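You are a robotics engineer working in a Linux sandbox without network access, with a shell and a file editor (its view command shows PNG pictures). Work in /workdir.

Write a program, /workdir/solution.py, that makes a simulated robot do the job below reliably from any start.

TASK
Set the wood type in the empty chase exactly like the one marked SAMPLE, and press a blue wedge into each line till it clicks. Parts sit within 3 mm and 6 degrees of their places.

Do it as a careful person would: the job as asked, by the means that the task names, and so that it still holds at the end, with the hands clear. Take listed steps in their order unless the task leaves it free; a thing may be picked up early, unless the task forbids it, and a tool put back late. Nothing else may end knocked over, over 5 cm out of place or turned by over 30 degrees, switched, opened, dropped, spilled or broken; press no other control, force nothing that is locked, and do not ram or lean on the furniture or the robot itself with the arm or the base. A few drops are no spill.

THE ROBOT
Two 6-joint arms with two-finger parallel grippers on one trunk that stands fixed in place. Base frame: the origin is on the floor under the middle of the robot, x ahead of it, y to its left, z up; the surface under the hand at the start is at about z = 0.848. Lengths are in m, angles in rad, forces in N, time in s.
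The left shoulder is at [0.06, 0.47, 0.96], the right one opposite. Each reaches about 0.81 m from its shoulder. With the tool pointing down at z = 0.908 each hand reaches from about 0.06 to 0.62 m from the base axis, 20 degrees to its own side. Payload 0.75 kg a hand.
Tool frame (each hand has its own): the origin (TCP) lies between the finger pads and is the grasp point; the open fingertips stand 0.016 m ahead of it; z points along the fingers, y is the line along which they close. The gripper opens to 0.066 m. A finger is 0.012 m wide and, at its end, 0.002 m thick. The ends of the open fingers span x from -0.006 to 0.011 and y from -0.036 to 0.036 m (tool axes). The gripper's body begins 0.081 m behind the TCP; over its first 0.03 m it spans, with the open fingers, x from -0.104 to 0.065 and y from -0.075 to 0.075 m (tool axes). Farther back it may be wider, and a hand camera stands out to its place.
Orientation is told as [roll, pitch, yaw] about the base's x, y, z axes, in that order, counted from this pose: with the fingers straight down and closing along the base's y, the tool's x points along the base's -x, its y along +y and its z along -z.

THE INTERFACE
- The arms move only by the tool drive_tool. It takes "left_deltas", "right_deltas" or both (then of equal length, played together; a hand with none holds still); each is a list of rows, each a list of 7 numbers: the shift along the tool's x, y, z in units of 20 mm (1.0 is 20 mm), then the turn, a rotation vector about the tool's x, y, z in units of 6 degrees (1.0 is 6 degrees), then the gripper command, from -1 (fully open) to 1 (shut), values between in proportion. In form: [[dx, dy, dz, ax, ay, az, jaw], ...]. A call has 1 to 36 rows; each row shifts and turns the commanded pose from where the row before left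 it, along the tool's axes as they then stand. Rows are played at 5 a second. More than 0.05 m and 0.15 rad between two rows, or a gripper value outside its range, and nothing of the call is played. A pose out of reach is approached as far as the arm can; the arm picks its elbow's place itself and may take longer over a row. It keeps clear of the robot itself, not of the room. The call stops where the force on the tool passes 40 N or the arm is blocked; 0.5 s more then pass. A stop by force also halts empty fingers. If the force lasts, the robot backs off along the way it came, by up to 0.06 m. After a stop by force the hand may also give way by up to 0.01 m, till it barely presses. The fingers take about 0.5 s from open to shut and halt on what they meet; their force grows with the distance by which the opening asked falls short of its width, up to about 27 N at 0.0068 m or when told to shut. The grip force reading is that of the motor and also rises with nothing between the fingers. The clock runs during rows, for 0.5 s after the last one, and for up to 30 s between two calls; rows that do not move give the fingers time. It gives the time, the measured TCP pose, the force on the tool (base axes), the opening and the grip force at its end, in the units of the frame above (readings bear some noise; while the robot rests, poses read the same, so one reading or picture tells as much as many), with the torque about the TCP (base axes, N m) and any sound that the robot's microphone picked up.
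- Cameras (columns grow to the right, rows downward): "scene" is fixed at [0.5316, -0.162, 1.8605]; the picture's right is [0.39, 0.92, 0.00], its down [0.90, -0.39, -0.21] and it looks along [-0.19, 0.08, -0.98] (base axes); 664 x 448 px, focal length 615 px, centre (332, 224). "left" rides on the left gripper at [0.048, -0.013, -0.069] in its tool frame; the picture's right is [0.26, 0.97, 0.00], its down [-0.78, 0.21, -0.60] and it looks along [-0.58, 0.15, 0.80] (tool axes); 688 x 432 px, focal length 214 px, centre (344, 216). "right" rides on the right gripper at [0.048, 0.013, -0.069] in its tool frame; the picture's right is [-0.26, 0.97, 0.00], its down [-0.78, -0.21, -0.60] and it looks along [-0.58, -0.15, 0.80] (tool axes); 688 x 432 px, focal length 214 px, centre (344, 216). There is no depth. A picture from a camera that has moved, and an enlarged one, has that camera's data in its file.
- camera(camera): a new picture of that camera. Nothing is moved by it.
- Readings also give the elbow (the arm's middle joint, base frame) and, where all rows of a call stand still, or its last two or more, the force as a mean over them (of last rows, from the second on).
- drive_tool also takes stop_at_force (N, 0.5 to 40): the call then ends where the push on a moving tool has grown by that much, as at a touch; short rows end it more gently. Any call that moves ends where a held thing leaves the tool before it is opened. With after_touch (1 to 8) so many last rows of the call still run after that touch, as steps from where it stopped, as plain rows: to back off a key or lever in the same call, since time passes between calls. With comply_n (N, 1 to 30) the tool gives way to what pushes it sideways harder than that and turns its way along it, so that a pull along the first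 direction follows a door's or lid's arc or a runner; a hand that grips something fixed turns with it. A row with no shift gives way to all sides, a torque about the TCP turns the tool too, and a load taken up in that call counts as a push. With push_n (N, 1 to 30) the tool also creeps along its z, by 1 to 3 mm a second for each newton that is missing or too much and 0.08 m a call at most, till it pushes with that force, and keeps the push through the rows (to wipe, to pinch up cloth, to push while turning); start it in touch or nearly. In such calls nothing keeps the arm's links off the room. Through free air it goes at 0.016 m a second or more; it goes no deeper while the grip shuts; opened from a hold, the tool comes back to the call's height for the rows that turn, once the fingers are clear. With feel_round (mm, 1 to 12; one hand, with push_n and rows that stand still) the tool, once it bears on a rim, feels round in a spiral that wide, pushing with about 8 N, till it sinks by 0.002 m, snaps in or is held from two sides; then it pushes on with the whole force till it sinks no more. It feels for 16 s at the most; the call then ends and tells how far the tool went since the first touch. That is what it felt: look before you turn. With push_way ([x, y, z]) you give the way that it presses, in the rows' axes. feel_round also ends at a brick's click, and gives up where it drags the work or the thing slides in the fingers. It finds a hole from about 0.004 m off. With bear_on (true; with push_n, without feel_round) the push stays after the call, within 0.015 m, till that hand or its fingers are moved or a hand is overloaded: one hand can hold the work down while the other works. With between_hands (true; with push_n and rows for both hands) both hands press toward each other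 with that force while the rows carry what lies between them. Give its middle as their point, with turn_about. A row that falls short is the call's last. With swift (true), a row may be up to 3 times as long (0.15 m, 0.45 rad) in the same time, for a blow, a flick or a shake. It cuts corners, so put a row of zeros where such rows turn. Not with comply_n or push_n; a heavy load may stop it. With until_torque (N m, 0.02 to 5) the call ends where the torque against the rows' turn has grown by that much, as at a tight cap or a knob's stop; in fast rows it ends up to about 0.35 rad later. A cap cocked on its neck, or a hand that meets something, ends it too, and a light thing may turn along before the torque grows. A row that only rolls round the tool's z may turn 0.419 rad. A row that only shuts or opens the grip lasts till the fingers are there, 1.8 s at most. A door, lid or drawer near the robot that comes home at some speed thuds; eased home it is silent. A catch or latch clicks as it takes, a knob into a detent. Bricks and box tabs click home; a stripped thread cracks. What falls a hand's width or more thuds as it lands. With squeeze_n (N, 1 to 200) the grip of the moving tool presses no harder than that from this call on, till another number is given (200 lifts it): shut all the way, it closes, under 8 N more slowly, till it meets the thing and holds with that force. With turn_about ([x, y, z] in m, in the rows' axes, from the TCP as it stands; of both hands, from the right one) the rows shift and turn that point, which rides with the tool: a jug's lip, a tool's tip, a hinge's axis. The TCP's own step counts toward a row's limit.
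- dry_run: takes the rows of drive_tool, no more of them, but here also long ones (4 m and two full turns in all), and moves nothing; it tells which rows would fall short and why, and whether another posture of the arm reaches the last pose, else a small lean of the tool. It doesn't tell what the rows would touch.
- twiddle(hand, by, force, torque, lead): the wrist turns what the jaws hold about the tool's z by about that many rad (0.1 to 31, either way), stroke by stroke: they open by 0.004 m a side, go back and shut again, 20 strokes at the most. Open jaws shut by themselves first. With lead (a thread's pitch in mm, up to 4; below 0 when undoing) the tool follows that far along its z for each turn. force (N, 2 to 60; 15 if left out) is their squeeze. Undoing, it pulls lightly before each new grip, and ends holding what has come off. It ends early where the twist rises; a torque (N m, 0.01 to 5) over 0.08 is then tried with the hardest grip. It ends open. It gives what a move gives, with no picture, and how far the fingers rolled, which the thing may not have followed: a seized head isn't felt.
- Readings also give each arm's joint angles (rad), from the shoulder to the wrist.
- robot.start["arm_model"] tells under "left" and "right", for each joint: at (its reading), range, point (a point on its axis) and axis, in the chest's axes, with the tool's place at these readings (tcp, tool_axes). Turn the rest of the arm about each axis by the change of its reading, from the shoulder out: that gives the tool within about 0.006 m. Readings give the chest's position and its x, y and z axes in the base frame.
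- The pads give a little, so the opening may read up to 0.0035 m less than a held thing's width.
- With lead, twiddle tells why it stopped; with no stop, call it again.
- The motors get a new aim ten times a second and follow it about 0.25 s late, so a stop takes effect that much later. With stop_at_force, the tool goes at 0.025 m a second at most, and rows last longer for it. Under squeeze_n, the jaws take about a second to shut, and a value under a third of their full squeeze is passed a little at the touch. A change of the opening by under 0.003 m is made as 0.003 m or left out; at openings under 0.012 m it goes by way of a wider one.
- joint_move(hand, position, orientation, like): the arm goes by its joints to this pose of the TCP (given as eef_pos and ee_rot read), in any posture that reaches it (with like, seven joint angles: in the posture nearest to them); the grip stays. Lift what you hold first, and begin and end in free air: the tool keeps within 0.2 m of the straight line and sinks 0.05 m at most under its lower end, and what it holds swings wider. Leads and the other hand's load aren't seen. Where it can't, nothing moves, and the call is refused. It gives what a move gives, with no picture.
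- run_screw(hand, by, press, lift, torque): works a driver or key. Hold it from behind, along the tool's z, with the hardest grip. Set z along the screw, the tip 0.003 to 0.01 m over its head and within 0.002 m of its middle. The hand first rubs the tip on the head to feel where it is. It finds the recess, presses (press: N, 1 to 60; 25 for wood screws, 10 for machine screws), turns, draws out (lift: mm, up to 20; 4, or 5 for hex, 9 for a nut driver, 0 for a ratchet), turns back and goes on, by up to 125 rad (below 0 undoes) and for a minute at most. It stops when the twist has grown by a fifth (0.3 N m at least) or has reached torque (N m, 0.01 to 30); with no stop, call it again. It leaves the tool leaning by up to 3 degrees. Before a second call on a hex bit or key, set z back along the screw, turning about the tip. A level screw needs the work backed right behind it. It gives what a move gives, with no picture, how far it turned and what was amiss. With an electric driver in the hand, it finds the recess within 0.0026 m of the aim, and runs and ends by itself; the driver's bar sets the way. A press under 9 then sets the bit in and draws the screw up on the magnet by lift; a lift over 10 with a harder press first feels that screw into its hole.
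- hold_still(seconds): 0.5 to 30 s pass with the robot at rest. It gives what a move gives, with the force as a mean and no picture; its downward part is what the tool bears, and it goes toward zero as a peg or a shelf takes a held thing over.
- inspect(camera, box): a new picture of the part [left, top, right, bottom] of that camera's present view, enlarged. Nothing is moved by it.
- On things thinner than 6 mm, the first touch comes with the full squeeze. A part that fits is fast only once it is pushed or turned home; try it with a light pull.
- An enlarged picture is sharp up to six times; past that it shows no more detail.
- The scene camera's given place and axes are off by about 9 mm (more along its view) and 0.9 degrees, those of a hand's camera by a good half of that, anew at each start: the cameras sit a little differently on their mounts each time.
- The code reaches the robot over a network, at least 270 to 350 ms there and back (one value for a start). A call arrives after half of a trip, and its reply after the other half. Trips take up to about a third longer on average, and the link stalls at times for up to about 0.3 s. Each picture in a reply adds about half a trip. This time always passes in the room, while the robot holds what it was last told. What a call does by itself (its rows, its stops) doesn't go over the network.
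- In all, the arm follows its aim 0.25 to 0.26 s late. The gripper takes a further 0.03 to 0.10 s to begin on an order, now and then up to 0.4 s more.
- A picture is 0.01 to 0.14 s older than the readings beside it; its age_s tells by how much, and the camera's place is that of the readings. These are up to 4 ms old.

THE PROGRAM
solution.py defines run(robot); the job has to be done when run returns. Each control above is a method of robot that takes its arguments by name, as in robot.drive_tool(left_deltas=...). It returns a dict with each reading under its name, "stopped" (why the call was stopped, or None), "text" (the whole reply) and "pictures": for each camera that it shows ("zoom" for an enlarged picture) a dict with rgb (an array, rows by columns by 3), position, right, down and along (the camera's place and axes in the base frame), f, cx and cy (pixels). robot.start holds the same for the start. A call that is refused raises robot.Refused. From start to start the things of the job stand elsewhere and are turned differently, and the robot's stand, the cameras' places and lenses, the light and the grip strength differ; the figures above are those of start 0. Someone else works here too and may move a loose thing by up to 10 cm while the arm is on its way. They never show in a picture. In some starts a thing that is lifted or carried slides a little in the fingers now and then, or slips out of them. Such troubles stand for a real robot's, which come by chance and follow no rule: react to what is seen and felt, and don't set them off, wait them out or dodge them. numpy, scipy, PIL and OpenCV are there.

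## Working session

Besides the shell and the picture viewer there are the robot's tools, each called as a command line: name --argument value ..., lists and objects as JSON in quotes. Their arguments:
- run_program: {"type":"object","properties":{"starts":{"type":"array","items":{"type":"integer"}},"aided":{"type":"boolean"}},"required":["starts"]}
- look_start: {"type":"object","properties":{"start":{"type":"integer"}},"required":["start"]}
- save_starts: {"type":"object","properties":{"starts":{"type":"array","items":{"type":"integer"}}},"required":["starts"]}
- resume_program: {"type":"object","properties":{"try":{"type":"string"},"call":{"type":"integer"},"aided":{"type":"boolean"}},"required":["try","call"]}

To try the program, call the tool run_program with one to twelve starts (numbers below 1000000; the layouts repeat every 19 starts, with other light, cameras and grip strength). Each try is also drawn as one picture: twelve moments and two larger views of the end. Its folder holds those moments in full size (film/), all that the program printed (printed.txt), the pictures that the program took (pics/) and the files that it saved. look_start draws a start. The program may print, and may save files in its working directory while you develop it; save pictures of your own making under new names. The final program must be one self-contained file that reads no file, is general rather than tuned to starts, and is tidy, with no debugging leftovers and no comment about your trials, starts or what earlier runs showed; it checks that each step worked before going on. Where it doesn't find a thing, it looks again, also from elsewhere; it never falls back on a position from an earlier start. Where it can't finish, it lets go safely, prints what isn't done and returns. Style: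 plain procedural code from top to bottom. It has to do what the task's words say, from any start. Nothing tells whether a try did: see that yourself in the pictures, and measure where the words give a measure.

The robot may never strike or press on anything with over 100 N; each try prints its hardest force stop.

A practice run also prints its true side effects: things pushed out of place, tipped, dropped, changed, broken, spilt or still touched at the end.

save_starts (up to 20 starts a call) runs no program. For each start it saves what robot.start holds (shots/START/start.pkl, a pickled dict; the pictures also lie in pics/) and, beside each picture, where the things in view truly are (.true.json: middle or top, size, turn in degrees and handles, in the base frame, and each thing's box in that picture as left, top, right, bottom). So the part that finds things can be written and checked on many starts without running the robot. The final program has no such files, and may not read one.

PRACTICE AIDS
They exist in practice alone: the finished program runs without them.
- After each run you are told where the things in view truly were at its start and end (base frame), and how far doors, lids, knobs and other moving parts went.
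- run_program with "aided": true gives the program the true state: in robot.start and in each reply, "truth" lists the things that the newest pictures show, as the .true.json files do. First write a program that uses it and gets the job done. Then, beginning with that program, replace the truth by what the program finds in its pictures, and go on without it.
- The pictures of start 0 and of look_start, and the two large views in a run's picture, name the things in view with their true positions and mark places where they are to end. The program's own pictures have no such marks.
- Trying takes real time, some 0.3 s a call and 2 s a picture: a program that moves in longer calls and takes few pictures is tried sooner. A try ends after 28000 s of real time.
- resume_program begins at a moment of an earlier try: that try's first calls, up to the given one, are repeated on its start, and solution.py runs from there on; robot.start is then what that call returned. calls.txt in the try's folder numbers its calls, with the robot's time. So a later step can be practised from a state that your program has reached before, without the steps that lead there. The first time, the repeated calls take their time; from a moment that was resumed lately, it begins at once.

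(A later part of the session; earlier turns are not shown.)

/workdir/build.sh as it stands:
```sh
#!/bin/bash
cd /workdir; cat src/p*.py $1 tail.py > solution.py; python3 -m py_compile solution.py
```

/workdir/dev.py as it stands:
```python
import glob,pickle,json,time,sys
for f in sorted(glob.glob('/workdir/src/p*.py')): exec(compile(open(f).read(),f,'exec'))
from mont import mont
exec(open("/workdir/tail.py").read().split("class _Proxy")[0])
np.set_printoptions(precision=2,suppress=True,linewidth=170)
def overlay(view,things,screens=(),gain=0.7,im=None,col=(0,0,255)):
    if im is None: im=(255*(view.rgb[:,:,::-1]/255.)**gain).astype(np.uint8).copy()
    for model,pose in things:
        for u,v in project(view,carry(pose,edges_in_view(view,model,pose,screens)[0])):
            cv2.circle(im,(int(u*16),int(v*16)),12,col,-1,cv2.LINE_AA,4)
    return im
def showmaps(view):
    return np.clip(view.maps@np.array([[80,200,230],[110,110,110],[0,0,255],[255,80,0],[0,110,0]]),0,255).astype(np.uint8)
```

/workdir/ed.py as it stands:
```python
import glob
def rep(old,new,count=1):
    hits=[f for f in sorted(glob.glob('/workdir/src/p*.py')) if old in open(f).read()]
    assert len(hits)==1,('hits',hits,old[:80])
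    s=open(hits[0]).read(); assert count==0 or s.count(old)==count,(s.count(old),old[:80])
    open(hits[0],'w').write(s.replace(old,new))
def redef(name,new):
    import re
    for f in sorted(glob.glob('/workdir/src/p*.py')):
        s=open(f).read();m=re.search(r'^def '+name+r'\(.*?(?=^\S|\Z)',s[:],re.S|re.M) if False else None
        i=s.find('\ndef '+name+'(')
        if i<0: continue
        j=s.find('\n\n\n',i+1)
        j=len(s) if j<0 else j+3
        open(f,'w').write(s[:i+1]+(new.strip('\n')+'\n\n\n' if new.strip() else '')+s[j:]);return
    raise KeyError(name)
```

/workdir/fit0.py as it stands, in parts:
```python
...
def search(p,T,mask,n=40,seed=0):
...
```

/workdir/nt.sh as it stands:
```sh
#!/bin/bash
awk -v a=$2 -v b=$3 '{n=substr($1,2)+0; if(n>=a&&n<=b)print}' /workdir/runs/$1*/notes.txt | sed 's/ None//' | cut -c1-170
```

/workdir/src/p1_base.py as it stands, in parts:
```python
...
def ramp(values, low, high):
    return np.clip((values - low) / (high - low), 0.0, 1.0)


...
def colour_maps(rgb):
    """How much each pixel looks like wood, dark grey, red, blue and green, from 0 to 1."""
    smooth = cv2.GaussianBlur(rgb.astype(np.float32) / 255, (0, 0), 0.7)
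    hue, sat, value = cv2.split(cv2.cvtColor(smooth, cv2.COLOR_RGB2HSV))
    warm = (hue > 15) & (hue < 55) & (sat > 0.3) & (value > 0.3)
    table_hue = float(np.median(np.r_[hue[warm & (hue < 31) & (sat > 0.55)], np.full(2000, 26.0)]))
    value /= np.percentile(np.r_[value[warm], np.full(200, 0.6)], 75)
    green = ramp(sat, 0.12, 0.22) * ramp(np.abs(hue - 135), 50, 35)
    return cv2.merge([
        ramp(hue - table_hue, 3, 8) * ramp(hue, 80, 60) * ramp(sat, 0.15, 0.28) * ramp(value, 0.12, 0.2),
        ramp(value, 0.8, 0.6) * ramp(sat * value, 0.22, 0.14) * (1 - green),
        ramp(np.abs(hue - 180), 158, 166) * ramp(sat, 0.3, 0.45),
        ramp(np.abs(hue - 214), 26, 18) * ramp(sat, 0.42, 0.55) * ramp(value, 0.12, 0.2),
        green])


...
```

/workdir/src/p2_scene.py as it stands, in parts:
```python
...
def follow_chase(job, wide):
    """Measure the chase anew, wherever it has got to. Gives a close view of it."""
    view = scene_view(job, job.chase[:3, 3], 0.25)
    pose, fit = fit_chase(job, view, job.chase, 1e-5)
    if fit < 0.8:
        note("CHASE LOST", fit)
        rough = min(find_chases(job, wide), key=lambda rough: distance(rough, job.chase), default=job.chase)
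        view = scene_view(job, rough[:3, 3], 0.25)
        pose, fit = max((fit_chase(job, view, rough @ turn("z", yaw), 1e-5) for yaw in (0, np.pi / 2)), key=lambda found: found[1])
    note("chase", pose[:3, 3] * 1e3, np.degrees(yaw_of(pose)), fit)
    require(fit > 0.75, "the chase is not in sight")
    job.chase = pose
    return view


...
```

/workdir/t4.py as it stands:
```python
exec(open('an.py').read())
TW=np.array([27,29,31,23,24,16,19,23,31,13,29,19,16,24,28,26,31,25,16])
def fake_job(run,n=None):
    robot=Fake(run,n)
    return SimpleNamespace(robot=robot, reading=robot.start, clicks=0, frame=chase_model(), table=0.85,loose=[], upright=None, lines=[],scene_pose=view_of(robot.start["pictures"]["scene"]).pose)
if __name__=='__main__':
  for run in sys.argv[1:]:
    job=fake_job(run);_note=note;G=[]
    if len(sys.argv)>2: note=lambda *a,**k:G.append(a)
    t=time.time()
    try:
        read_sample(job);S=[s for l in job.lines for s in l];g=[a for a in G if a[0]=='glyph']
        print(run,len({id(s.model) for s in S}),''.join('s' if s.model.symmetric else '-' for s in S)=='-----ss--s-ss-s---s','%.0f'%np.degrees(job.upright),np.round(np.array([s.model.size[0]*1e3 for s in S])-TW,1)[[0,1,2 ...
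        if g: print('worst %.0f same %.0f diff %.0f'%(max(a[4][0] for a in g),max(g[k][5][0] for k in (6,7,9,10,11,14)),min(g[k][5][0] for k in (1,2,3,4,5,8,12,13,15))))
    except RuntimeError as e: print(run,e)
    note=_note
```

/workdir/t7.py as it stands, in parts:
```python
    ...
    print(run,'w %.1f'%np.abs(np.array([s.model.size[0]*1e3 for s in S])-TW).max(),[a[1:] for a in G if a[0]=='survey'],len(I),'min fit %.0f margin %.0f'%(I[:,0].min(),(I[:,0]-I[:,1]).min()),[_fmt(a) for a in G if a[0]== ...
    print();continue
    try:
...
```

```bash
cd /workdir && cat > e1.py <<'E'
from ed import *
rep('ramp(sat, 0.42, 0.55) * ramp(value, 0.12, 0.2),','ramp(sat + 0.2 * ramp(value, 0.6, 0.9), 0.42, 0.55) * ramp(value, 0.12, 0.2),')
rep('''    if fit < 0.8:
        return None
    known''','''    if fit < 0.76:
        return None
    known''')
E
python3 e1.py; sed -i "s/^    print();continue/    print(sorted((round(a[4][0]),round(a[1])) for a in G if a[0]=='identify')[:5]);continue/" t7.py; export OMP_NUM_THREADS=1; (timeout 500 python3 t7.py 012_start{12,13} > /tmp/a & timeout 500 python3 t7.py 010_start{1,2} >/tmp/b; wait); cat /tmp/a /tmp/b | cut -c1-250; ./build.sh
cat > sm.py <<'E'
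import sys,glob,re,numpy as np
np.set_printoptions(precision=1,suppress=True,linewidth=170)
S={}
for f in sorted(glob.glob('/workdir/runs/'+sys.argv[1]+'*/notes.txt')):
    L=open(f).read().split('\n');print('==',f.split('/')[3],'steps',sum('STEP' in l for l in L),'snap at',[' '.join(L[i+1].split()[1:3]+L[i+1].split()[-1:]) for i,l in enumerate(L) if 'snap' in l],L[-2])
    for l in L:
        w=l.split()
        if len(w)<2: continue
        m=re.search(r'\[(.*?)\]',l)
        if m and w[1] in('seat','check','at','put','held','press'): S.setdefault(w[1],[]).append([float(x) for x in m.group(1).split()])
        bad=w[1] in('sight','held') and float(w[-1])<0.79
        if w[1]=='held' and (np.abs(S['held'][-1][:3]).max()>3.5 or abs(S['held'][-1][4])>100): bad=True
        if bad or (w[1]=='!!' and 'snap' not in l) or w[1].isupper() and w[1] not in('STEP','RESULT'): print('  ',l[:220 if w[1]=='!!' else 130])
if len(sys.argv)>2:
  for k,v in S.items():
    v=np.array(v);print(k.ljust(7),len(v),'mean',v.mean(0)[:3],'sd',v.std(0),'min',v.min(0)[:3],'max',v.max(0)[:3])
E
```

```text
012_start12 w 0.8 [(19, 'missing', 0), (19, 'missing', 0)] 19 min fit 87 margin 3 [] 19s 0.8s [(87, 16), (89, 27), (90, 29), (93, 16), (93, 16)]
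012_start13 w 0.6 [(19, 'missing', 0), (19, 'missing', 0)] 19 min fit 81 margin 10 [] 22s 0.9s [(81, 16), (83, 16), (83, 24), (88, 13), (88, 27)]
010_start1 w 0.7 [(19, 'missing', 0), (19, 'missing', 0)] 20 min fit 81 margin 11 ['(DOUBT 13.54 0.79 0.83)'] 18s 1.7s [(81, 14), (81, 14), (84, 29), (85, 25), (87, 25)]
010_start2 w 0.3 [(19, 'missing', 0), (19, 'missing', 0)] 19 min fit 81 margin 16 [] 23s 0.8s [(81, 16), (84, 31), (85, 19), (86, 19), (87, 16)]
```

run_program --starts '[1,2,3,7,8,9]'

```text
start 1: the program ran to its end; ended at 481 s after 274 calls; force stops 0; side effects: ty fair1 is still touched; picture: runs/013_start1/film.png
truly, at the start (base frame, m): empty type chase middle [0.41, -0.261, 0.86], turned 167.0 degrees; letter c block middle [0.491, 0.025, 0.867], turned -88.0 degrees; letter r block middle [0.38, 0.022, 0.867], turned -88.0 degrees; letter a block middle [0.489, 0.133, 0.867], turned -88.0 degrees; letter f block middle [0.436, 0.023, 0.867], turned -88.0 degrees; letter t block middle [0.377, 0.13, 0.867], turned -88.0 degrees; diamond ornament block middle [0.437, -0.031, 0.867], turned -88.0 degrees; letter f block middle [0.325, -0.034, 0.867], turned -88.0 degrees; letter a block middle [0.49, 0.079, 0.867], turned -88.0 degrees; letter i block middle [0.382, -0.086, 0.867], turned -88.0 degrees; letter r block middle [0.433, 0.131, 0.867], turned -88.0 degrees; diamond ornament block middle [0.378, 0.076, 0.867], turned -88.0 degrees; letter t block middle [0.438, -0.085, 0.867], turned -88.0 degrees; letter o block middle [0.494, -0.083, 0.867], turned -88.0 degrees; letter d block middle [0.327, -0.088, 0.867], turned -88.0 degrees; letter a block middle [0.322, 0.074, 0.867], turned -88.0 degrees
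truly, at the end (base frame, m): empty type chase middle [0.41, -0.261, 0.86], turned 167.0 degrees; letter c block middle [0.338, -0.298, 0.868], turned 167.0 degrees; letter r block middle [0.365, -0.304, 0.868], turned 167.0 degrees; letter a block middle [0.489, 0.133, 0.867], turned -88.0 degrees; letter f block middle [0.436, 0.023, 0.867], turned -88.0 degrees; letter t block middle [0.377, 0.13, 0.867], turned -88.0 degrees; diamond ornament block middle [0.437, -0.031, 0.867], turned -88.0 degrees; letter f block middle [0.43, -0.32, 0.906], turned 167.0 degrees; letter a block middle [0.49, 0.079, 0.867], turned -88.0 degrees; letter i block middle [0.383, -0.086, 0.867], turned -88.0 degrees; letter r block middle [0.433, 0.131, 0.867], turned -88.0 degrees; diamond ornament block middle [0.378, 0.076, 0.867], turned -88.0 degrees; letter t block middle [0.438, -0.085, 0.867], turned -88.0 degrees; letter o block middle [0.494, -0.083, 0.867], turned -88.0 degrees; letter d block middle [0.327, -0.088, 0.867], turned -88.0 degrees; letter a block middle [0.395, -0.311, 0.868], turned 167.0 degrees

start 2: the program ran to its end; ended at 1394 s after 836 calls; force stops 0; side effects: none; picture: runs/013_start2/film.png
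truly, at the start (base frame, m): empty type chase middle [0.436, -0.095, 0.86], turned -96.0 degrees; letter c block middle [0.5, 0.235, 0.867], turned -83.0 degrees; letter r block middle [0.389, 0.221, 0.867], turned -83.0 degrees; letter a block middle [0.486, 0.342, 0.867], turned -83.0 degrees; letter f block middle [0.444, 0.228, 0.867], turned -83.0 degrees; letter t block middle [0.375, 0.328, 0.867], turned -83.0 degrees; diamond ornament block middle [0.451, 0.175, 0.867], turned -83.0 degrees; letter f block middle [0.34, 0.16, 0.867], turned -83.0 degrees; letter a block middle [0.493, 0.289, 0.867], turned -83.0 degrees; letter i block middle [0.403, 0.114, 0.867], turned -83.0 degrees; letter r block middle [0.43, 0.335, 0.867], turned -83.0 degrees; diamond ornament block middle [0.382, 0.274, 0.867], turned -83.0 degrees; letter t block middle [0.458, 0.121, 0.867], turned -83.0 degrees; letter o block middle [0.514, 0.128, 0.867], turned -83.0 degrees; letter d block middle [0.347, 0.107, 0.867], turned -83.0 degrees; letter a block middle [0.326, 0.267, 0.867], turned -83.0 degrees
truly, at the end (base frame, m): empty type chase middle [0.435, -0.096, 0.86], turned -97.0 degrees; letter c block middle [0.479, -0.164, 0.868], turned -97.0 degrees; letter r block middle [0.438, -0.071, 0.868], turned -97.0 degrees; letter a block middle [0.386, -0.072, 0.868], turned -97.0 degrees; letter f block middle [0.43, -0.141, 0.868], turned -97.0 degrees; letter t block middle [0.492, -0.056, 0.868], turned -97.0 degrees; diamond ornament block middle [0.441, -0.047, 0.868], turned -96.0 degrees; letter f block middle [0.489, -0.079, 0.868], turned -97.0 degrees; letter a block middle [0.433, -0.114, 0.868], turned -97.0 degrees; letter i block middle [0.436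, -0.092, 0.868], turned -97.0 degrees; letter r block middle [0.483, -0.136, 0.868], turned -97.0 degrees; diamond ornament block middle [0.427, -0.161, 0.868], turned -97.0 degrees; letter t block middle [0.376, -0.153, 0.868], turned -97.0 degrees; letter o block middle [0.379, -0.127, 0.868], turned -97.0 degrees; letter d block middle [0.383, -0.1, 0.868], turned -97.0 degrees; letter a block middle [0.486, -0.106, 0.868], turned -97.0 degrees

start 3: the program ran to its end; ended at 1530 s after 905 calls; force stops 0; side effects: none; picture: runs/013_start3/film.png
truly, at the start (base frame, m): empty type chase middle [0.421, -0.158, 0.855], turned -84.0 degrees; letter c block middle [0.585, 0.127, 0.862], turned -97.0 degrees; letter r block middle [0.474, 0.14, 0.862], turned -97.0 degrees; letter a block middle [0.598, 0.234, 0.862], turned -97.0 degrees; letter f block middle [0.53, 0.134, 0.862], turned -97.0 degrees; letter t block middle [0.487, 0.248, 0.862], turned -97.0 degrees; diamond ornament block middle [0.523, 0.08, 0.862], turned -97.0 degrees; letter f block middle [0.412, 0.093, 0.862], turned -97.0 degrees; letter a block middle [0.592, 0.181, 0.862], turned -97.0 degrees; letter i block middle [0.461, 0.033, 0.862], turned -97.0 degrees; letter r block middle [0.542, 0.241, 0.862], turned -97.0 degrees; diamond ornament block middle [0.48, 0.194, 0.862], turned -97.0 degrees; letter t block middle [0.517, 0.026, 0.862], turned -97.0 degrees; letter o block middle [0.572, 0.02, 0.862], turned -97.0 degrees; letter d block middle [0.406, 0.04, 0.862], turned -97.0 degrees; letter a block middle [0.425, 0.201, 0.862], turned -97.0 degrees
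truly, at the end (base frame, m): empty type chase middle [0.422, -0.158, 0.855], turned -84.0 degrees; letter c block middle [0.48, -0.214, 0.863], turned -84.0 degrees; letter r block middle [0.477, -0.186, 0.863], turned -84.0 degrees; letter a block middle [0.423, -0.176, 0.863], turned -84.0 degrees; letter f block middle [0.426, -0.203, 0.863], turned -84.0 degrees; letter t block middle [0.469, -0.106, 0.863], turned -84.0 degrees; diamond ornament block middle [0.416, -0.109, 0.863], turned -84.0 degrees; letter f block middle [0.471, -0.129, 0.863], turned -84.0 degrees; letter a block middle [0.368, -0.145, 0.863], turned -84.0 degrees; letter i block middle [0.421, -0.154, 0.863], turned -84.0 degrees; letter r block middle [0.419, -0.133, 0.863], turned -84.0 degrees; diamond ornament block middle [0.429, -0.223, 0.863], turned -84.0 degrees; letter t block middle [0.376, -0.226, 0.863], turned -84.0 degrees; letter o block middle [0.374, -0.201, 0.863], turned -84.0 degrees; letter d block middle [0.371, -0.174, 0.863], turned -84.0 degrees; letter a block middle [0.474, -0.156, 0.863], turned -84.0 degrees

start 7: the program ran to its end; ended at 246 s after 187 calls; force stops 0; side effects: none; picture: runs/013_start7/film.png
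truly, at the start (base frame, m): empty type chase middle [0.401, -0.188, 0.867], turned -93.0 degrees; letter c block middle [0.504, 0.115, 0.874], turned -88.0 degrees; letter r block middle [0.393, 0.112, 0.874], turned -88.0 degrees; letter a block middle [0.501, 0.223, 0.874], turned -88.0 degrees; letter f block middle [0.449, 0.113, 0.874], turned -88.0 degrees; letter t block middle [0.389, 0.22, 0.874], turned -88.0 degrees; diamond ornament block middle [0.45, 0.059, 0.874], turned -88.0 degrees; letter f block middle [0.338, 0.056, 0.874], turned -88.0 degrees; letter a block middle [0.503, 0.169, 0.874], turned -88.0 degrees; letter i block middle [0.396, 0.004, 0.874], turned -88.0 degrees; letter r block middle [0.445, 0.221, 0.874], turned -88.0 degrees; diamond ornament block middle [0.391, 0.166, 0.874], turned -88.0 degrees; letter t block middle [0.452, 0.005, 0.874], turned -88.0 degrees; letter o block middle [0.508, 0.007, 0.874], turned -88.0 degrees; letter d block middle [0.34, 0.002, 0.874], turned -88.0 degrees; letter a block middle [0.335, 0.164, 0.874], turned -88.0 degrees
truly, at the end (base frame, m): empty type chase middle [0.401, -0.188, 0.867], turned -93.0 degrees; letter c block middle [0.322, 0.077, 0.876], turned -89.0 degrees; letter r block middle [0.379, 0.09, 0.874], turned -88.0 degrees; letter a block middle [0.486, 0.203, 0.874], turned -88.0 degrees; letter f block middle [0.435, 0.092, 0.874], turned -88.0 degrees; letter t block middle [0.374, 0.198, 0.874], turned -88.0 degrees; diamond ornament block middle [0.437, 0.038, 0.874], turned -88.0 degrees; letter f block middle [0.322, 0.009, 0.874], turned -110.0 degrees; letter a block middle [0.488, 0.149, 0.874], turned -88.0 degrees; letter i block middle [0.383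, -0.018, 0.874], turned -88.0 degrees; letter r block middle [0.43, 0.2, 0.874], turned -88.0 degrees; diamond ornament block middle [0.376, 0.144, 0.874], turned -88.0 degrees; letter t block middle [0.439, -0.015, 0.874], turned -88.0 degrees; letter o block middle [0.495, -0.013, 0.874], turned -88.0 degrees; letter d block middle [0.327, -0.021, 0.874], turned -89.0 degrees; letter a block middle [0.321, 0.142, 0.874], turned -88.0 degrees

start 8: the program ran to its end; ended at 1340 s after 946 calls; force stops 0; side effects: none; picture: runs/013_start8/film.png
truly, at the start (base frame, m): empty type chase middle [0.47, -0.186, 0.864], turned -95.0 degrees; letter c block middle [0.51, 0.094, 0.872], turned -83.0 degrees; letter r block middle [0.399, 0.081, 0.872], turned -83.0 degrees; letter a block middle [0.497, 0.201, 0.872], turned -83.0 degrees; letter f block middle [0.455, 0.087, 0.872], turned -83.0 degrees; letter t block middle [0.386, 0.188, 0.872], turned -83.0 degrees; diamond ornament block middle [0.461, 0.034, 0.872], turned -83.0 degrees; letter f block middle [0.35, 0.02, 0.872], turned -83.0 degrees; letter a block middle [0.504, 0.147, 0.872], turned -83.0 degrees; letter i block middle [0.412, -0.027, 0.872], turned -83.0 degrees; letter r block middle [0.442, 0.194, 0.872], turned -83.0 degrees; diamond ornament block middle [0.392, 0.134, 0.872], turned -83.0 degrees; letter t block middle [0.467, -0.02, 0.872], turned -83.0 degrees; letter o block middle [0.523, -0.013, 0.872], turned -83.0 degrees; letter d block middle [0.356, -0.033, 0.872], turned -83.0 degrees; letter a block middle [0.337, 0.127, 0.872], turned -83.0 degrees
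truly, at the end (base frame, m): empty type chase middle [0.472, -0.186, 0.864], turned -95.0 degrees; letter c block middle [0.518, -0.252, 0.873], turned -95.0 degrees; letter r block middle [0.521, -0.224, 0.873], turned -95.0 degrees; letter a block middle [0.497, 0.201, 0.872], turned -83.0 degrees; letter f block middle [0.468, -0.231, 0.873], turned -95.0 degrees; letter t block middle [0.414, -0.244, 0.873], turned -95.0 degrees; diamond ornament block middle [0.466, -0.252, 0.873], turned -95.0 degrees; letter f block middle [0.525, -0.168, 0.873], turned -95.0 degrees; letter a block middle [0.47, -0.204, 0.873], turned -95.0 degrees; letter i block middle [0.472, -0.182, 0.873], turned -95.0 degrees; letter r block middle [0.474, -0.161, 0.873], turned -95.0 degrees; diamond ornament block middle [0.476, -0.137, 0.873], turned -95.0 degrees; letter t block middle [0.528, -0.144, 0.873], turned -95.0 degrees; letter o block middle [0.523, -0.013, 0.872], turned -83.0 degrees; letter d block middle [0.356, -0.033, 0.872], turned -83.0 degrees; letter a block middle [0.523, -0.195, 0.873], turned -95.0 degrees

start 9: the program ran to its end; ended at 1495 s after 877 calls; force stops 0; side effects: none; picture: runs/013_start9/film.png
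truly, at the start (base frame, m): empty type chase middle [0.455, -0.119, 0.856], turned -103.0 degrees; letter c block middle [0.553, 0.174, 0.863], turned -93.0 degrees; letter r block middle [0.442, 0.18, 0.863], turned -93.0 degrees; letter a block middle [0.559, 0.282, 0.863], turned -93.0 degrees; letter f block middle [0.498, 0.177, 0.863], turned -93.0 degrees; letter t block middle [0.447, 0.288, 0.863], turned -93.0 degrees; diamond ornament block middle [0.495, 0.123, 0.863], turned -93.0 degrees; letter f block middle [0.383, 0.129, 0.863], turned -93.0 degrees; letter a block middle [0.556, 0.228, 0.863], turned -93.0 degrees; letter i block middle [0.436, 0.072, 0.863], turned -93.0 degrees; letter r block middle [0.503, 0.285, 0.863], turned -93.0 degrees; diamond ornament block middle [0.444, 0.234, 0.863], turned -93.0 degrees; letter t block middle [0.492, 0.069, 0.863], turned -93.0 degrees; letter o block middle [0.548, 0.066, 0.863], turned -93.0 degrees; letter d block middle [0.38, 0.075, 0.863], turned -93.0 degrees; letter a block middle [0.388, 0.237, 0.863], turned -93.0 degrees
truly, at the end (base frame, m): empty type chase middle [0.456, -0.119, 0.856], turned -103.0 degrees; letter c block middle [0.492, -0.191, 0.864], turned -103.0 degrees; letter r block middle [0.498, -0.164, 0.864], turned -103.0 degrees; letter a block middle [0.409, -0.09, 0.864], turned -103.0 degrees; letter f block middle [0.445, -0.163, 0.864], turned -103.0 degrees; letter t block middle [0.517, -0.085, 0.864], turned -103.0 degrees; diamond ornament block middle [0.467, -0.071, 0.864], turned -103.0 degrees; letter f block middle [0.511, -0.108, 0.864], turned -103.0 degrees; letter a block middle [0.451, -0.137, 0.864], turned -103.0 degrees; letter i block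 middle [0.456, -0.115, 0.864], turned -103.0 degrees; letter r block middle [0.461, -0.095, 0.864], turned -103.0 degrees; diamond ornament block middle [0.441, -0.183, 0.864], turned -103.0 degrees; letter t block middle [0.391, -0.169, 0.864], turned -103.0 degrees; letter o block middle [0.396, -0.144, 0.864], turned -103.0 degrees; letter d block middle [0.402, -0.118, 0.864], turned -103.0 degrees; letter a block middle [0.505, -0.135, 0.864], turned -103.0 degrees
```

```bash
cd /workdir; python3 sm.py 013 1 | head -120
```

```text
== 013_start1 steps 9 snap at [] #274 cpu 38.43
   #122 held right 29.40 [-0.0 0.1 0.0 -0.6 -0.4 4.2] 0.76 0.76
   #147 held right 31.40 [-1.5 -0.3 3.8 -1.4 40.3 3.5] 0.82 0.82
   #169 held right 23.92 [0.4 0.1 -0.9 -1.1 -3.0 6.4] 0.71 0.71
   #169 SETBACK a part sits badly in the fingers
   #175 held right 23.92 [-0.9 -0.2 4.0 -0.8 60.8 2.3] 0.86 0.86
   #196 held right 23.92 [-0.4 -0.3 -0.1 -1.5 24.2 3.3] 0.69 0.69
   #196 SETBACK a part sits badly in the fingers
   #222 held right 23.92 [-0.0 0.1 -1.0 -0.2 22.0 3.2] 0.69 0.69
   #222 SETBACK a part sits badly in the fingers
   #248 held right 23.92 [-0.0 0.1 -1.0 -0.2 21.8 2.2] 0.67 0.67
   #248 SETBACK a part sits badly in the fingers
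   #270 held right 23.92 [-3.7 -0.3 1.1 -1.1 52.1 0.6] 0.88 0.88
   #274 held right 23.92 [-0.1 0.1 -1.1 -0.5 -7.9 2.5] 0.66 0.66
   #274 SETBACK a part sits badly in the fingers
== 013_start2 steps 35 snap at ['press 4 8.80)', 'press 6 10.80)', 'press 4 11.10)'] #836 cpu 89.89
   #796 held left 16.00 [0.2 0.6 -0.8 -1.1 113.3 -3.5] 0.96 0.96
   #807 RETRY
   #836 DONE
== 013_start3 steps 36 snap at ['press 4 14.60)', 'press 4 10.00)', 'press 2 11.10)'] #905 cpu 94.25
   #308 held left 19.68 [-3.1 0.2 3.2 -2.2 106.6 1.7] 0.87 0.87
   #562 DOUBT 13.42 0.96 0.97
   #585 DOUBT 25.87 0.75 0.75
   #585 DOUBT 32.03 0.77 0.77
   #585 DOUBT 26.47 0.73 0.77
   #611 DOUBT 25.87 0.75 0.75
   #611 DOUBT 32.03 0.78 0.78
   #628 DOUBT 25.87 0.75 0.75
   #628 DOUBT 32.03 0.78 0.78
   #651 DOUBT 25.87 0.77 0.77
   #651 DOUBT 32.03 0.78 0.78
   #670 DOUBT 25.87 0.75 0.75
   #693 DOUBT 25.87 0.75 0.75
   #905 DONE
== 013_start7 steps 2 snap at [] #187 cpu 65.93
   #97 held right 27.05 [4.0 -0.2 7.6 0.2 456.1 -0.2] 0.33 0.42
   #100 held right 27.05 [9.5 0.5 0.4 -3.0 -13.3 20.4] 0.64 0.64
   #100 SETBACK a part sits badly in the fingers
   #104 DOUBT 28.82 0.35 0.41
   #104 DOUBT 23.18 0.37 0.40
   #104 DOUBT 16.00 0.38 0.41
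   #104 DOUBT 25.04 0.32 0.39
   #104 DOUBT 19.26 0.36 0.38
   #104 DOUBT 19.26 0.36 0.40
   #104 DOUBT 30.99 0.33 0.48
   #104 DOUBT 30.99 0.34 0.42
   #104 DOUBT 23.18 0.34 0.41
   #104 DOUBT 16.00 0.35 0.42
   #104 DOUBT 28.82 0.37 0.41
   #104 DOUBT 23.87 0.35 0.38
   #104 DOUBT 23.87 0.34 0.41
   #104 DOUBT 13.46 0.42 0.42
   #104 DOUBT 16.00 0.31 0.36
   #104 DOUBT 28.48 0.32 0.46
   #104 DOUBT 30.99 0.34 0.49
   #104 DOUBT 26.55 0.52 0.53
   #124 held right 27.05 [9.6 0.0 0.3 -2.5 -7.2 19.8] 0.64 0.64
   #145 SETBACK the next part is out of sight or out of reach
   #159 SETBACK the next part is out of sight or out of reach
   #173 SETBACK the next part is out of sight or out of reach
   #187 SETBACK the next part is out of sight or out of reach
== 013_start8 steps 20 snap at [] #946 cpu 329.26
   #219 SETBACK the hand did not get to its place
   #412 held left 23.49 [-2.8 0.3 4.3 0.0 72.0 -2.4] 0.93 0.93
   #561 DOUBT 13.46 0.88 0.92
   #561 SETBACK a thing is not where it was last seen
   #586 DOUBT 13.46 0.92 0.94
   #864 SETBACK the next part is out of sight or out of reach
   #885 SETBACK the next part is out of sight or out of reach
   #905 SETBACK the next part is out of sight or out of reach
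   #925 SETBACK the next part is out of sight or out of reach
   #946 SETBACK the next part is out of sight or out of reach
== 013_start9 steps 37 snap at ['press 2 14.00)', 'press 6 18.90)', 'press 2 13.60)'] #877 cpu 82.23
   #401 sight right 13.43 blur 2.18 [0.0 0.0 0.0 0.0 0.0 0.0] 0.32
   #401 SETBACK a thing is not where it was last seen
   #405 DOUBT 13.43 0.40 0.40
   #877 DONE
at      136 mean [ 0.2 -0.  -0.2] sd [0.7 0.6 0.6 2.9 2.6 2.8] min [-1.6 -1.6 -2.1] max [1.7 1.3 1.5]
held    278 mean [-0.4  0.   0.3] sd [ 1.3  0.3  1.1  1.3 35.9  3.6] min [-3.7 -1.  -2.7] max [9.6 0.8 7.6]
put     86 mean [ 0.4  0.9 -1. ] sd [1.  0.7 1.8 3.  3.8 2.9] min [ -2.1  -1.1 -11. ] max [2.4 2.1 1.8]
seat    151 mean [ 3.2 -0.1  0.9] sd [4.5 0.5 1.5 3.5 4.7 2.9] min [-2.3 -1.8 -3.9] max [10.2  1.4  9.2]
check   1151 mean [ 0.3 -0.2  0. ] sd [0.5 0.5 0.  0.  0.  5.1] min [-1.9 -1.4 -0. ] max [ 1.4  1.3 -0. ]
press   26 mean [0.5 0.5 0.3] sd [0.4 0.8 0.8] min [-0.3 -1.6 -1.3] max [1.6 1.8 1.5]
```

```bash
cd /workdir && ./nt.sh 013_start7 62 103 | grep -vE "identify|DOUBT" | cut -c1-120;  ./nt.sh 013_start7 123 145 | grep -vE "DOUBT" | cut -c1-120 | head -14; ./nt.sh 013_start8 210 222;  ./nt.sh 013_start8 555 864 | grep -vE "check|identify" | cut -c1-110 | tail -8; ./nt.sh 013_start8 0 70 | grep -E "identify|survey|glyph" | cut -c1-80 | awk '{printf "%s | ",$0}' | sed 's/#[0-9]* //g;s/identify //g;s/glyph //g'; python3 showfit.py 013_start7 91 97 100 104 124 131;  cp v/f.png v/g.png; python3 showfit.py 013_start1 122 147 169 175 270 274
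```

```text
#62 survey 19 missing 0
#62 STEP left 27.05 [499.7 103.9] [329.6 99.7] cost 0.42 tilt 15.00 False
#64 sight left 27.05 blur 16.39 [-2.6 1.1 1.8 22.0 -65.2 8.2] 0.96
#66 sight left 27.05 blur 3.81 [-1.7 4.1 -4.9 -25.5 -2.6 18.4] 0.98
#69 at grasp [0.6 -0.9 -1.0 6.4 3.3 2.9]
#70 shut 28.90 30.00 32.80
#72 held left 27.05 [-1.0 0.2 1.0 -1.1 32.8 1.1] 0.92 0.92
#74 held left 27.05 [-0.1 0.2 0.1 -1.4 2.1 -0.1] 0.95 0.95
#76 put 3.00 [0.6 -0.3 -0.1 6.0 -4.4 1.5] (1.90 -1.30 5.20)
#81 chase [396.8 -199.5 868.2] -92.94 0.98
#83 survey 19 missing 0
#83 STEP right 27.05 [330.0 98.4] [445.5 -264.2] cost 0.22 tilt 20.00 True
#85 sight right 27.05 blur 15.36 [-10.5 3.9 -9.6 -62.6 -43.1 83.7] 0.97
#87 sight right 27.05 blur 3.43 [-0.4 -1.0 -1.5 34.8 -7.4 26.0] 0.98
#94 at grasp [1.6 1.1 -0.8 -7.9 9.4 4.3]
#95 shut 29.10 30.00 33.00
#97 held right 27.05 [4.0 -0.2 7.6 0.2 456.1 -0.2] 0.33 0.42
#99 sight right 179.10 blur 4.67 [3.0 -7.0 -4.1 19.3 -5.2 29.9] 0.89
#100 held right 27.05 [9.5 0.5 0.4 -3.0 -13.3 20.4] 0.64 0.64
#100 SETBACK a part sits badly in the fingers
#103 chase [396.8 -199.5 868.2] -92.94 0.98
#124 held right 27.05 [9.6 0.0 0.3 -2.5 -7.2 19.8] 0.64 0.64
#126 put 3.00 [-0.3 1.3 -2.7 3.0 3.0 -2.5] (2.20 5.10 6.10)
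#127 put 7.00 [-1.3 0.4 -7.3 3.2 1.1 3.4] (2.10 1.50 4.40)
#128 put 11.00 [-1.0 0.0 -11.0 4.8 5.2 -1.4] (4.40 8.20 6.10)
#133 chase [396.8 -199.5 868.2] -92.93 0.98
#135 identify 19.26 [315.6 68.7 872.2] -92.47 [73.4 61.6]
#137 identify 13.46 [586.3 -33.2 868.2] 88.64 [59.0 49.5]
#141 identify 16.00 [595.3 -323.7 868.2] -89.09 [61.5 -0.9]
#142 identify 16.00 [581.9 -246.2 868.2] -101.31 [53.1 1.1]
#143 identify 13.46 [550.5 -457.2 868.2] -7.54 [54.5 23.0]
#144 identify 13.46 [551.0 -466.4 868.2] -3.03 [63.9 51.4]
#145 survey 18 missing 1
#145 SETBACK the next part is out of sight or out of reach
#210 identify 16.00 [776.2 -439.4 852.4] -172.62 [68.8 -16.1]
#211 identify 16.00 [819.7 -422.1 852.4] -82.52 [50.3 -26.0]
#212 identify 16.00 [814.7 -377.5 852.4] -106.73 [56.3 -22.5]
#213 survey 17 missing 1
#213 STEP right 31.12 [334.9 111.8] [520.6 -208.9] cost 0.73 tilt 30.00 True
#215 sight right 31.12 blur 2.28 [-0.1 0.4 0.6 -8.5 2.6 -6.4] 0.97
#219 SETBACK the hand did not get to its place
#222 chase [469.1 -200.6 852.4] -94.36 1.00
#222 check [0.3 0.2 -0.0 0.0 0.0 -8.8] 27.22 0.97
#222 check [0.1 0.5 0.0 0.0 0.0 -4.2] 29.08 0.97
#830 held right 24.47 [-0.3 -0.3 0.1 -0.3 5.1 0.7] 0.94 0.94
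#832 sight right 179.10 blur 2.30 [-1.0 0.2 0.0 11.6 2.2 -4.7] 0.93
#833 held right 24.47 [-0.0 -0.3 0.1 -0.3 0.1 0.5] 0.92 0.92
#839 seat [7.4 -0.2 0.7 4.7 0.1 -3.0] (-11.20 -4.30 -0.40)
#840 seat [-1.7 -0.1 -0.5 -0.2 3.0 2.5] (-0.40 1.20 7.60)
#845 chase [471.1 -199.6 852.4] -94.89 1.00
#864 survey 7 missing 1
#864 SETBACK the next part is out of sight or out of reach
23 27.22 30.44 [6.5 22.5 28.0 33.2 36.1] [] | 3 29.08 30.44 [8.8 10.4 31.5 33.1 38.5] [53.5] | 31 31.12 30.22 [5.7 6.8 7.7 31.1 34.2] [47.3 56.6] | 35 23.49 29.80 [4.7 7.3 32.5 33.9 44.4] [31.6 43.6] | 47 24.47 30.64 [5.3 6.6 25.0 34.6 34.8] [41.1 49.1] | 11 19.16 30.57 [3.5 4.3 5.1 5.3 60.5] [146.1 151.1] | 35 23.49 29.80 [3.6 7.2 34.0 34.7 44.7] [0.0 31.6] | 31 31.12 30.22 [5.8 7.0 7.9 31.4 34.1] [0.0 47.3] | 39 13.46 30.33 [3.3 4.3 55.6 56.5 57.1] [56.4 63.3] | 3 29.08 30.44 [9.0 10.9 31.0 32.7 38.9] [0.0 31.6] | 11 19.16 30.57 [4.8 5.2 6.1 6.4 60.1] [0.0 146.1] | 47 24.47 30.64 [4.9 6.0 24.6 34.2 34.3] [0.0 41.1] | 59 28.58 30.41 [6.4 7.9 13.7 14.1 19.5] [31.4 45.9] | 55 26.70 30.11 [6.2 17.6 21.9 24.6 26.7] [16.2 37.7] | 31 31.12 30.22 [5.3 6.6 7.4 31.0 33.9] [0.0 47.3] | 15 25.08 30.63 [6.9 21.7 22.7 31.7 32.3] [21.3 47.2] | 29.08 [397.0 65.4 856.5] -82.89 [93.7 66.5] | 23.49 [452.8 72.4 856.5] -83.20 [90.3 60.4] | 16.00 [403.7 11.9 856.4] 96.86 [98.3 -79.8] | 19.16 [459.4 19.0 856.4] -82.80 [95.8 19.7] | 25.08 [446.0 125.4 856.4] -82.90 [92.8 83.6] | 19.16 [390.3 118.6 856.4] -82.74 [95.5 28.7] | 27.22 [508.2 79.1 856.4] -82.90 [93.1 75.1] | 31.12 [501.5 132.3 856.5] -82.72 [93.8 62.2] | 23.49 [348.0 5.3 856.5] -82.92 [94.7 51.6] | 31.12 [334.9 111.8 856.5] -82.73 [94.1 61.3] | 16.00 [515.0 25.7 856.4] 96.66 [98.0 -74.9] | 24.47 [383.6 171.8 856.5] -81.62 [89.4 70.4] | 24.47 [466.1 -34.2 856.4] -82.93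 [95.4 64.8] | 29.08 [439.4 178.4 856.4] -82.66 [88.7 71.1] | 13.46 [410.3 -41.1 856.4] -83.17 [93.6 11.4] | 31.12 [494.7 185.4 856.4] -82.88 [91.4 61.9] | 26.70 [354.5 -47.9 856.4] -82.98 [90.9 65.1] | 26.70 [521.7 -28.1 856.5] 97.14 [92.3 91.8] | 16.00 [328.5 164.4 856.4] -82.94 [91.5 -66.6] | 13.46 [602.6 -4.8 852.5] -83.14 [57.8 47.0] | 16.00 [635.3 -224.2 852.4] -110.26 [50.8 -1.9] | 16.00 [660.4 -294.8 852.5] 124.68 [53.1 15.9] | 16.00 [762.3 -342.5 852.5] 7.36 [72.3 0.2] | 
```

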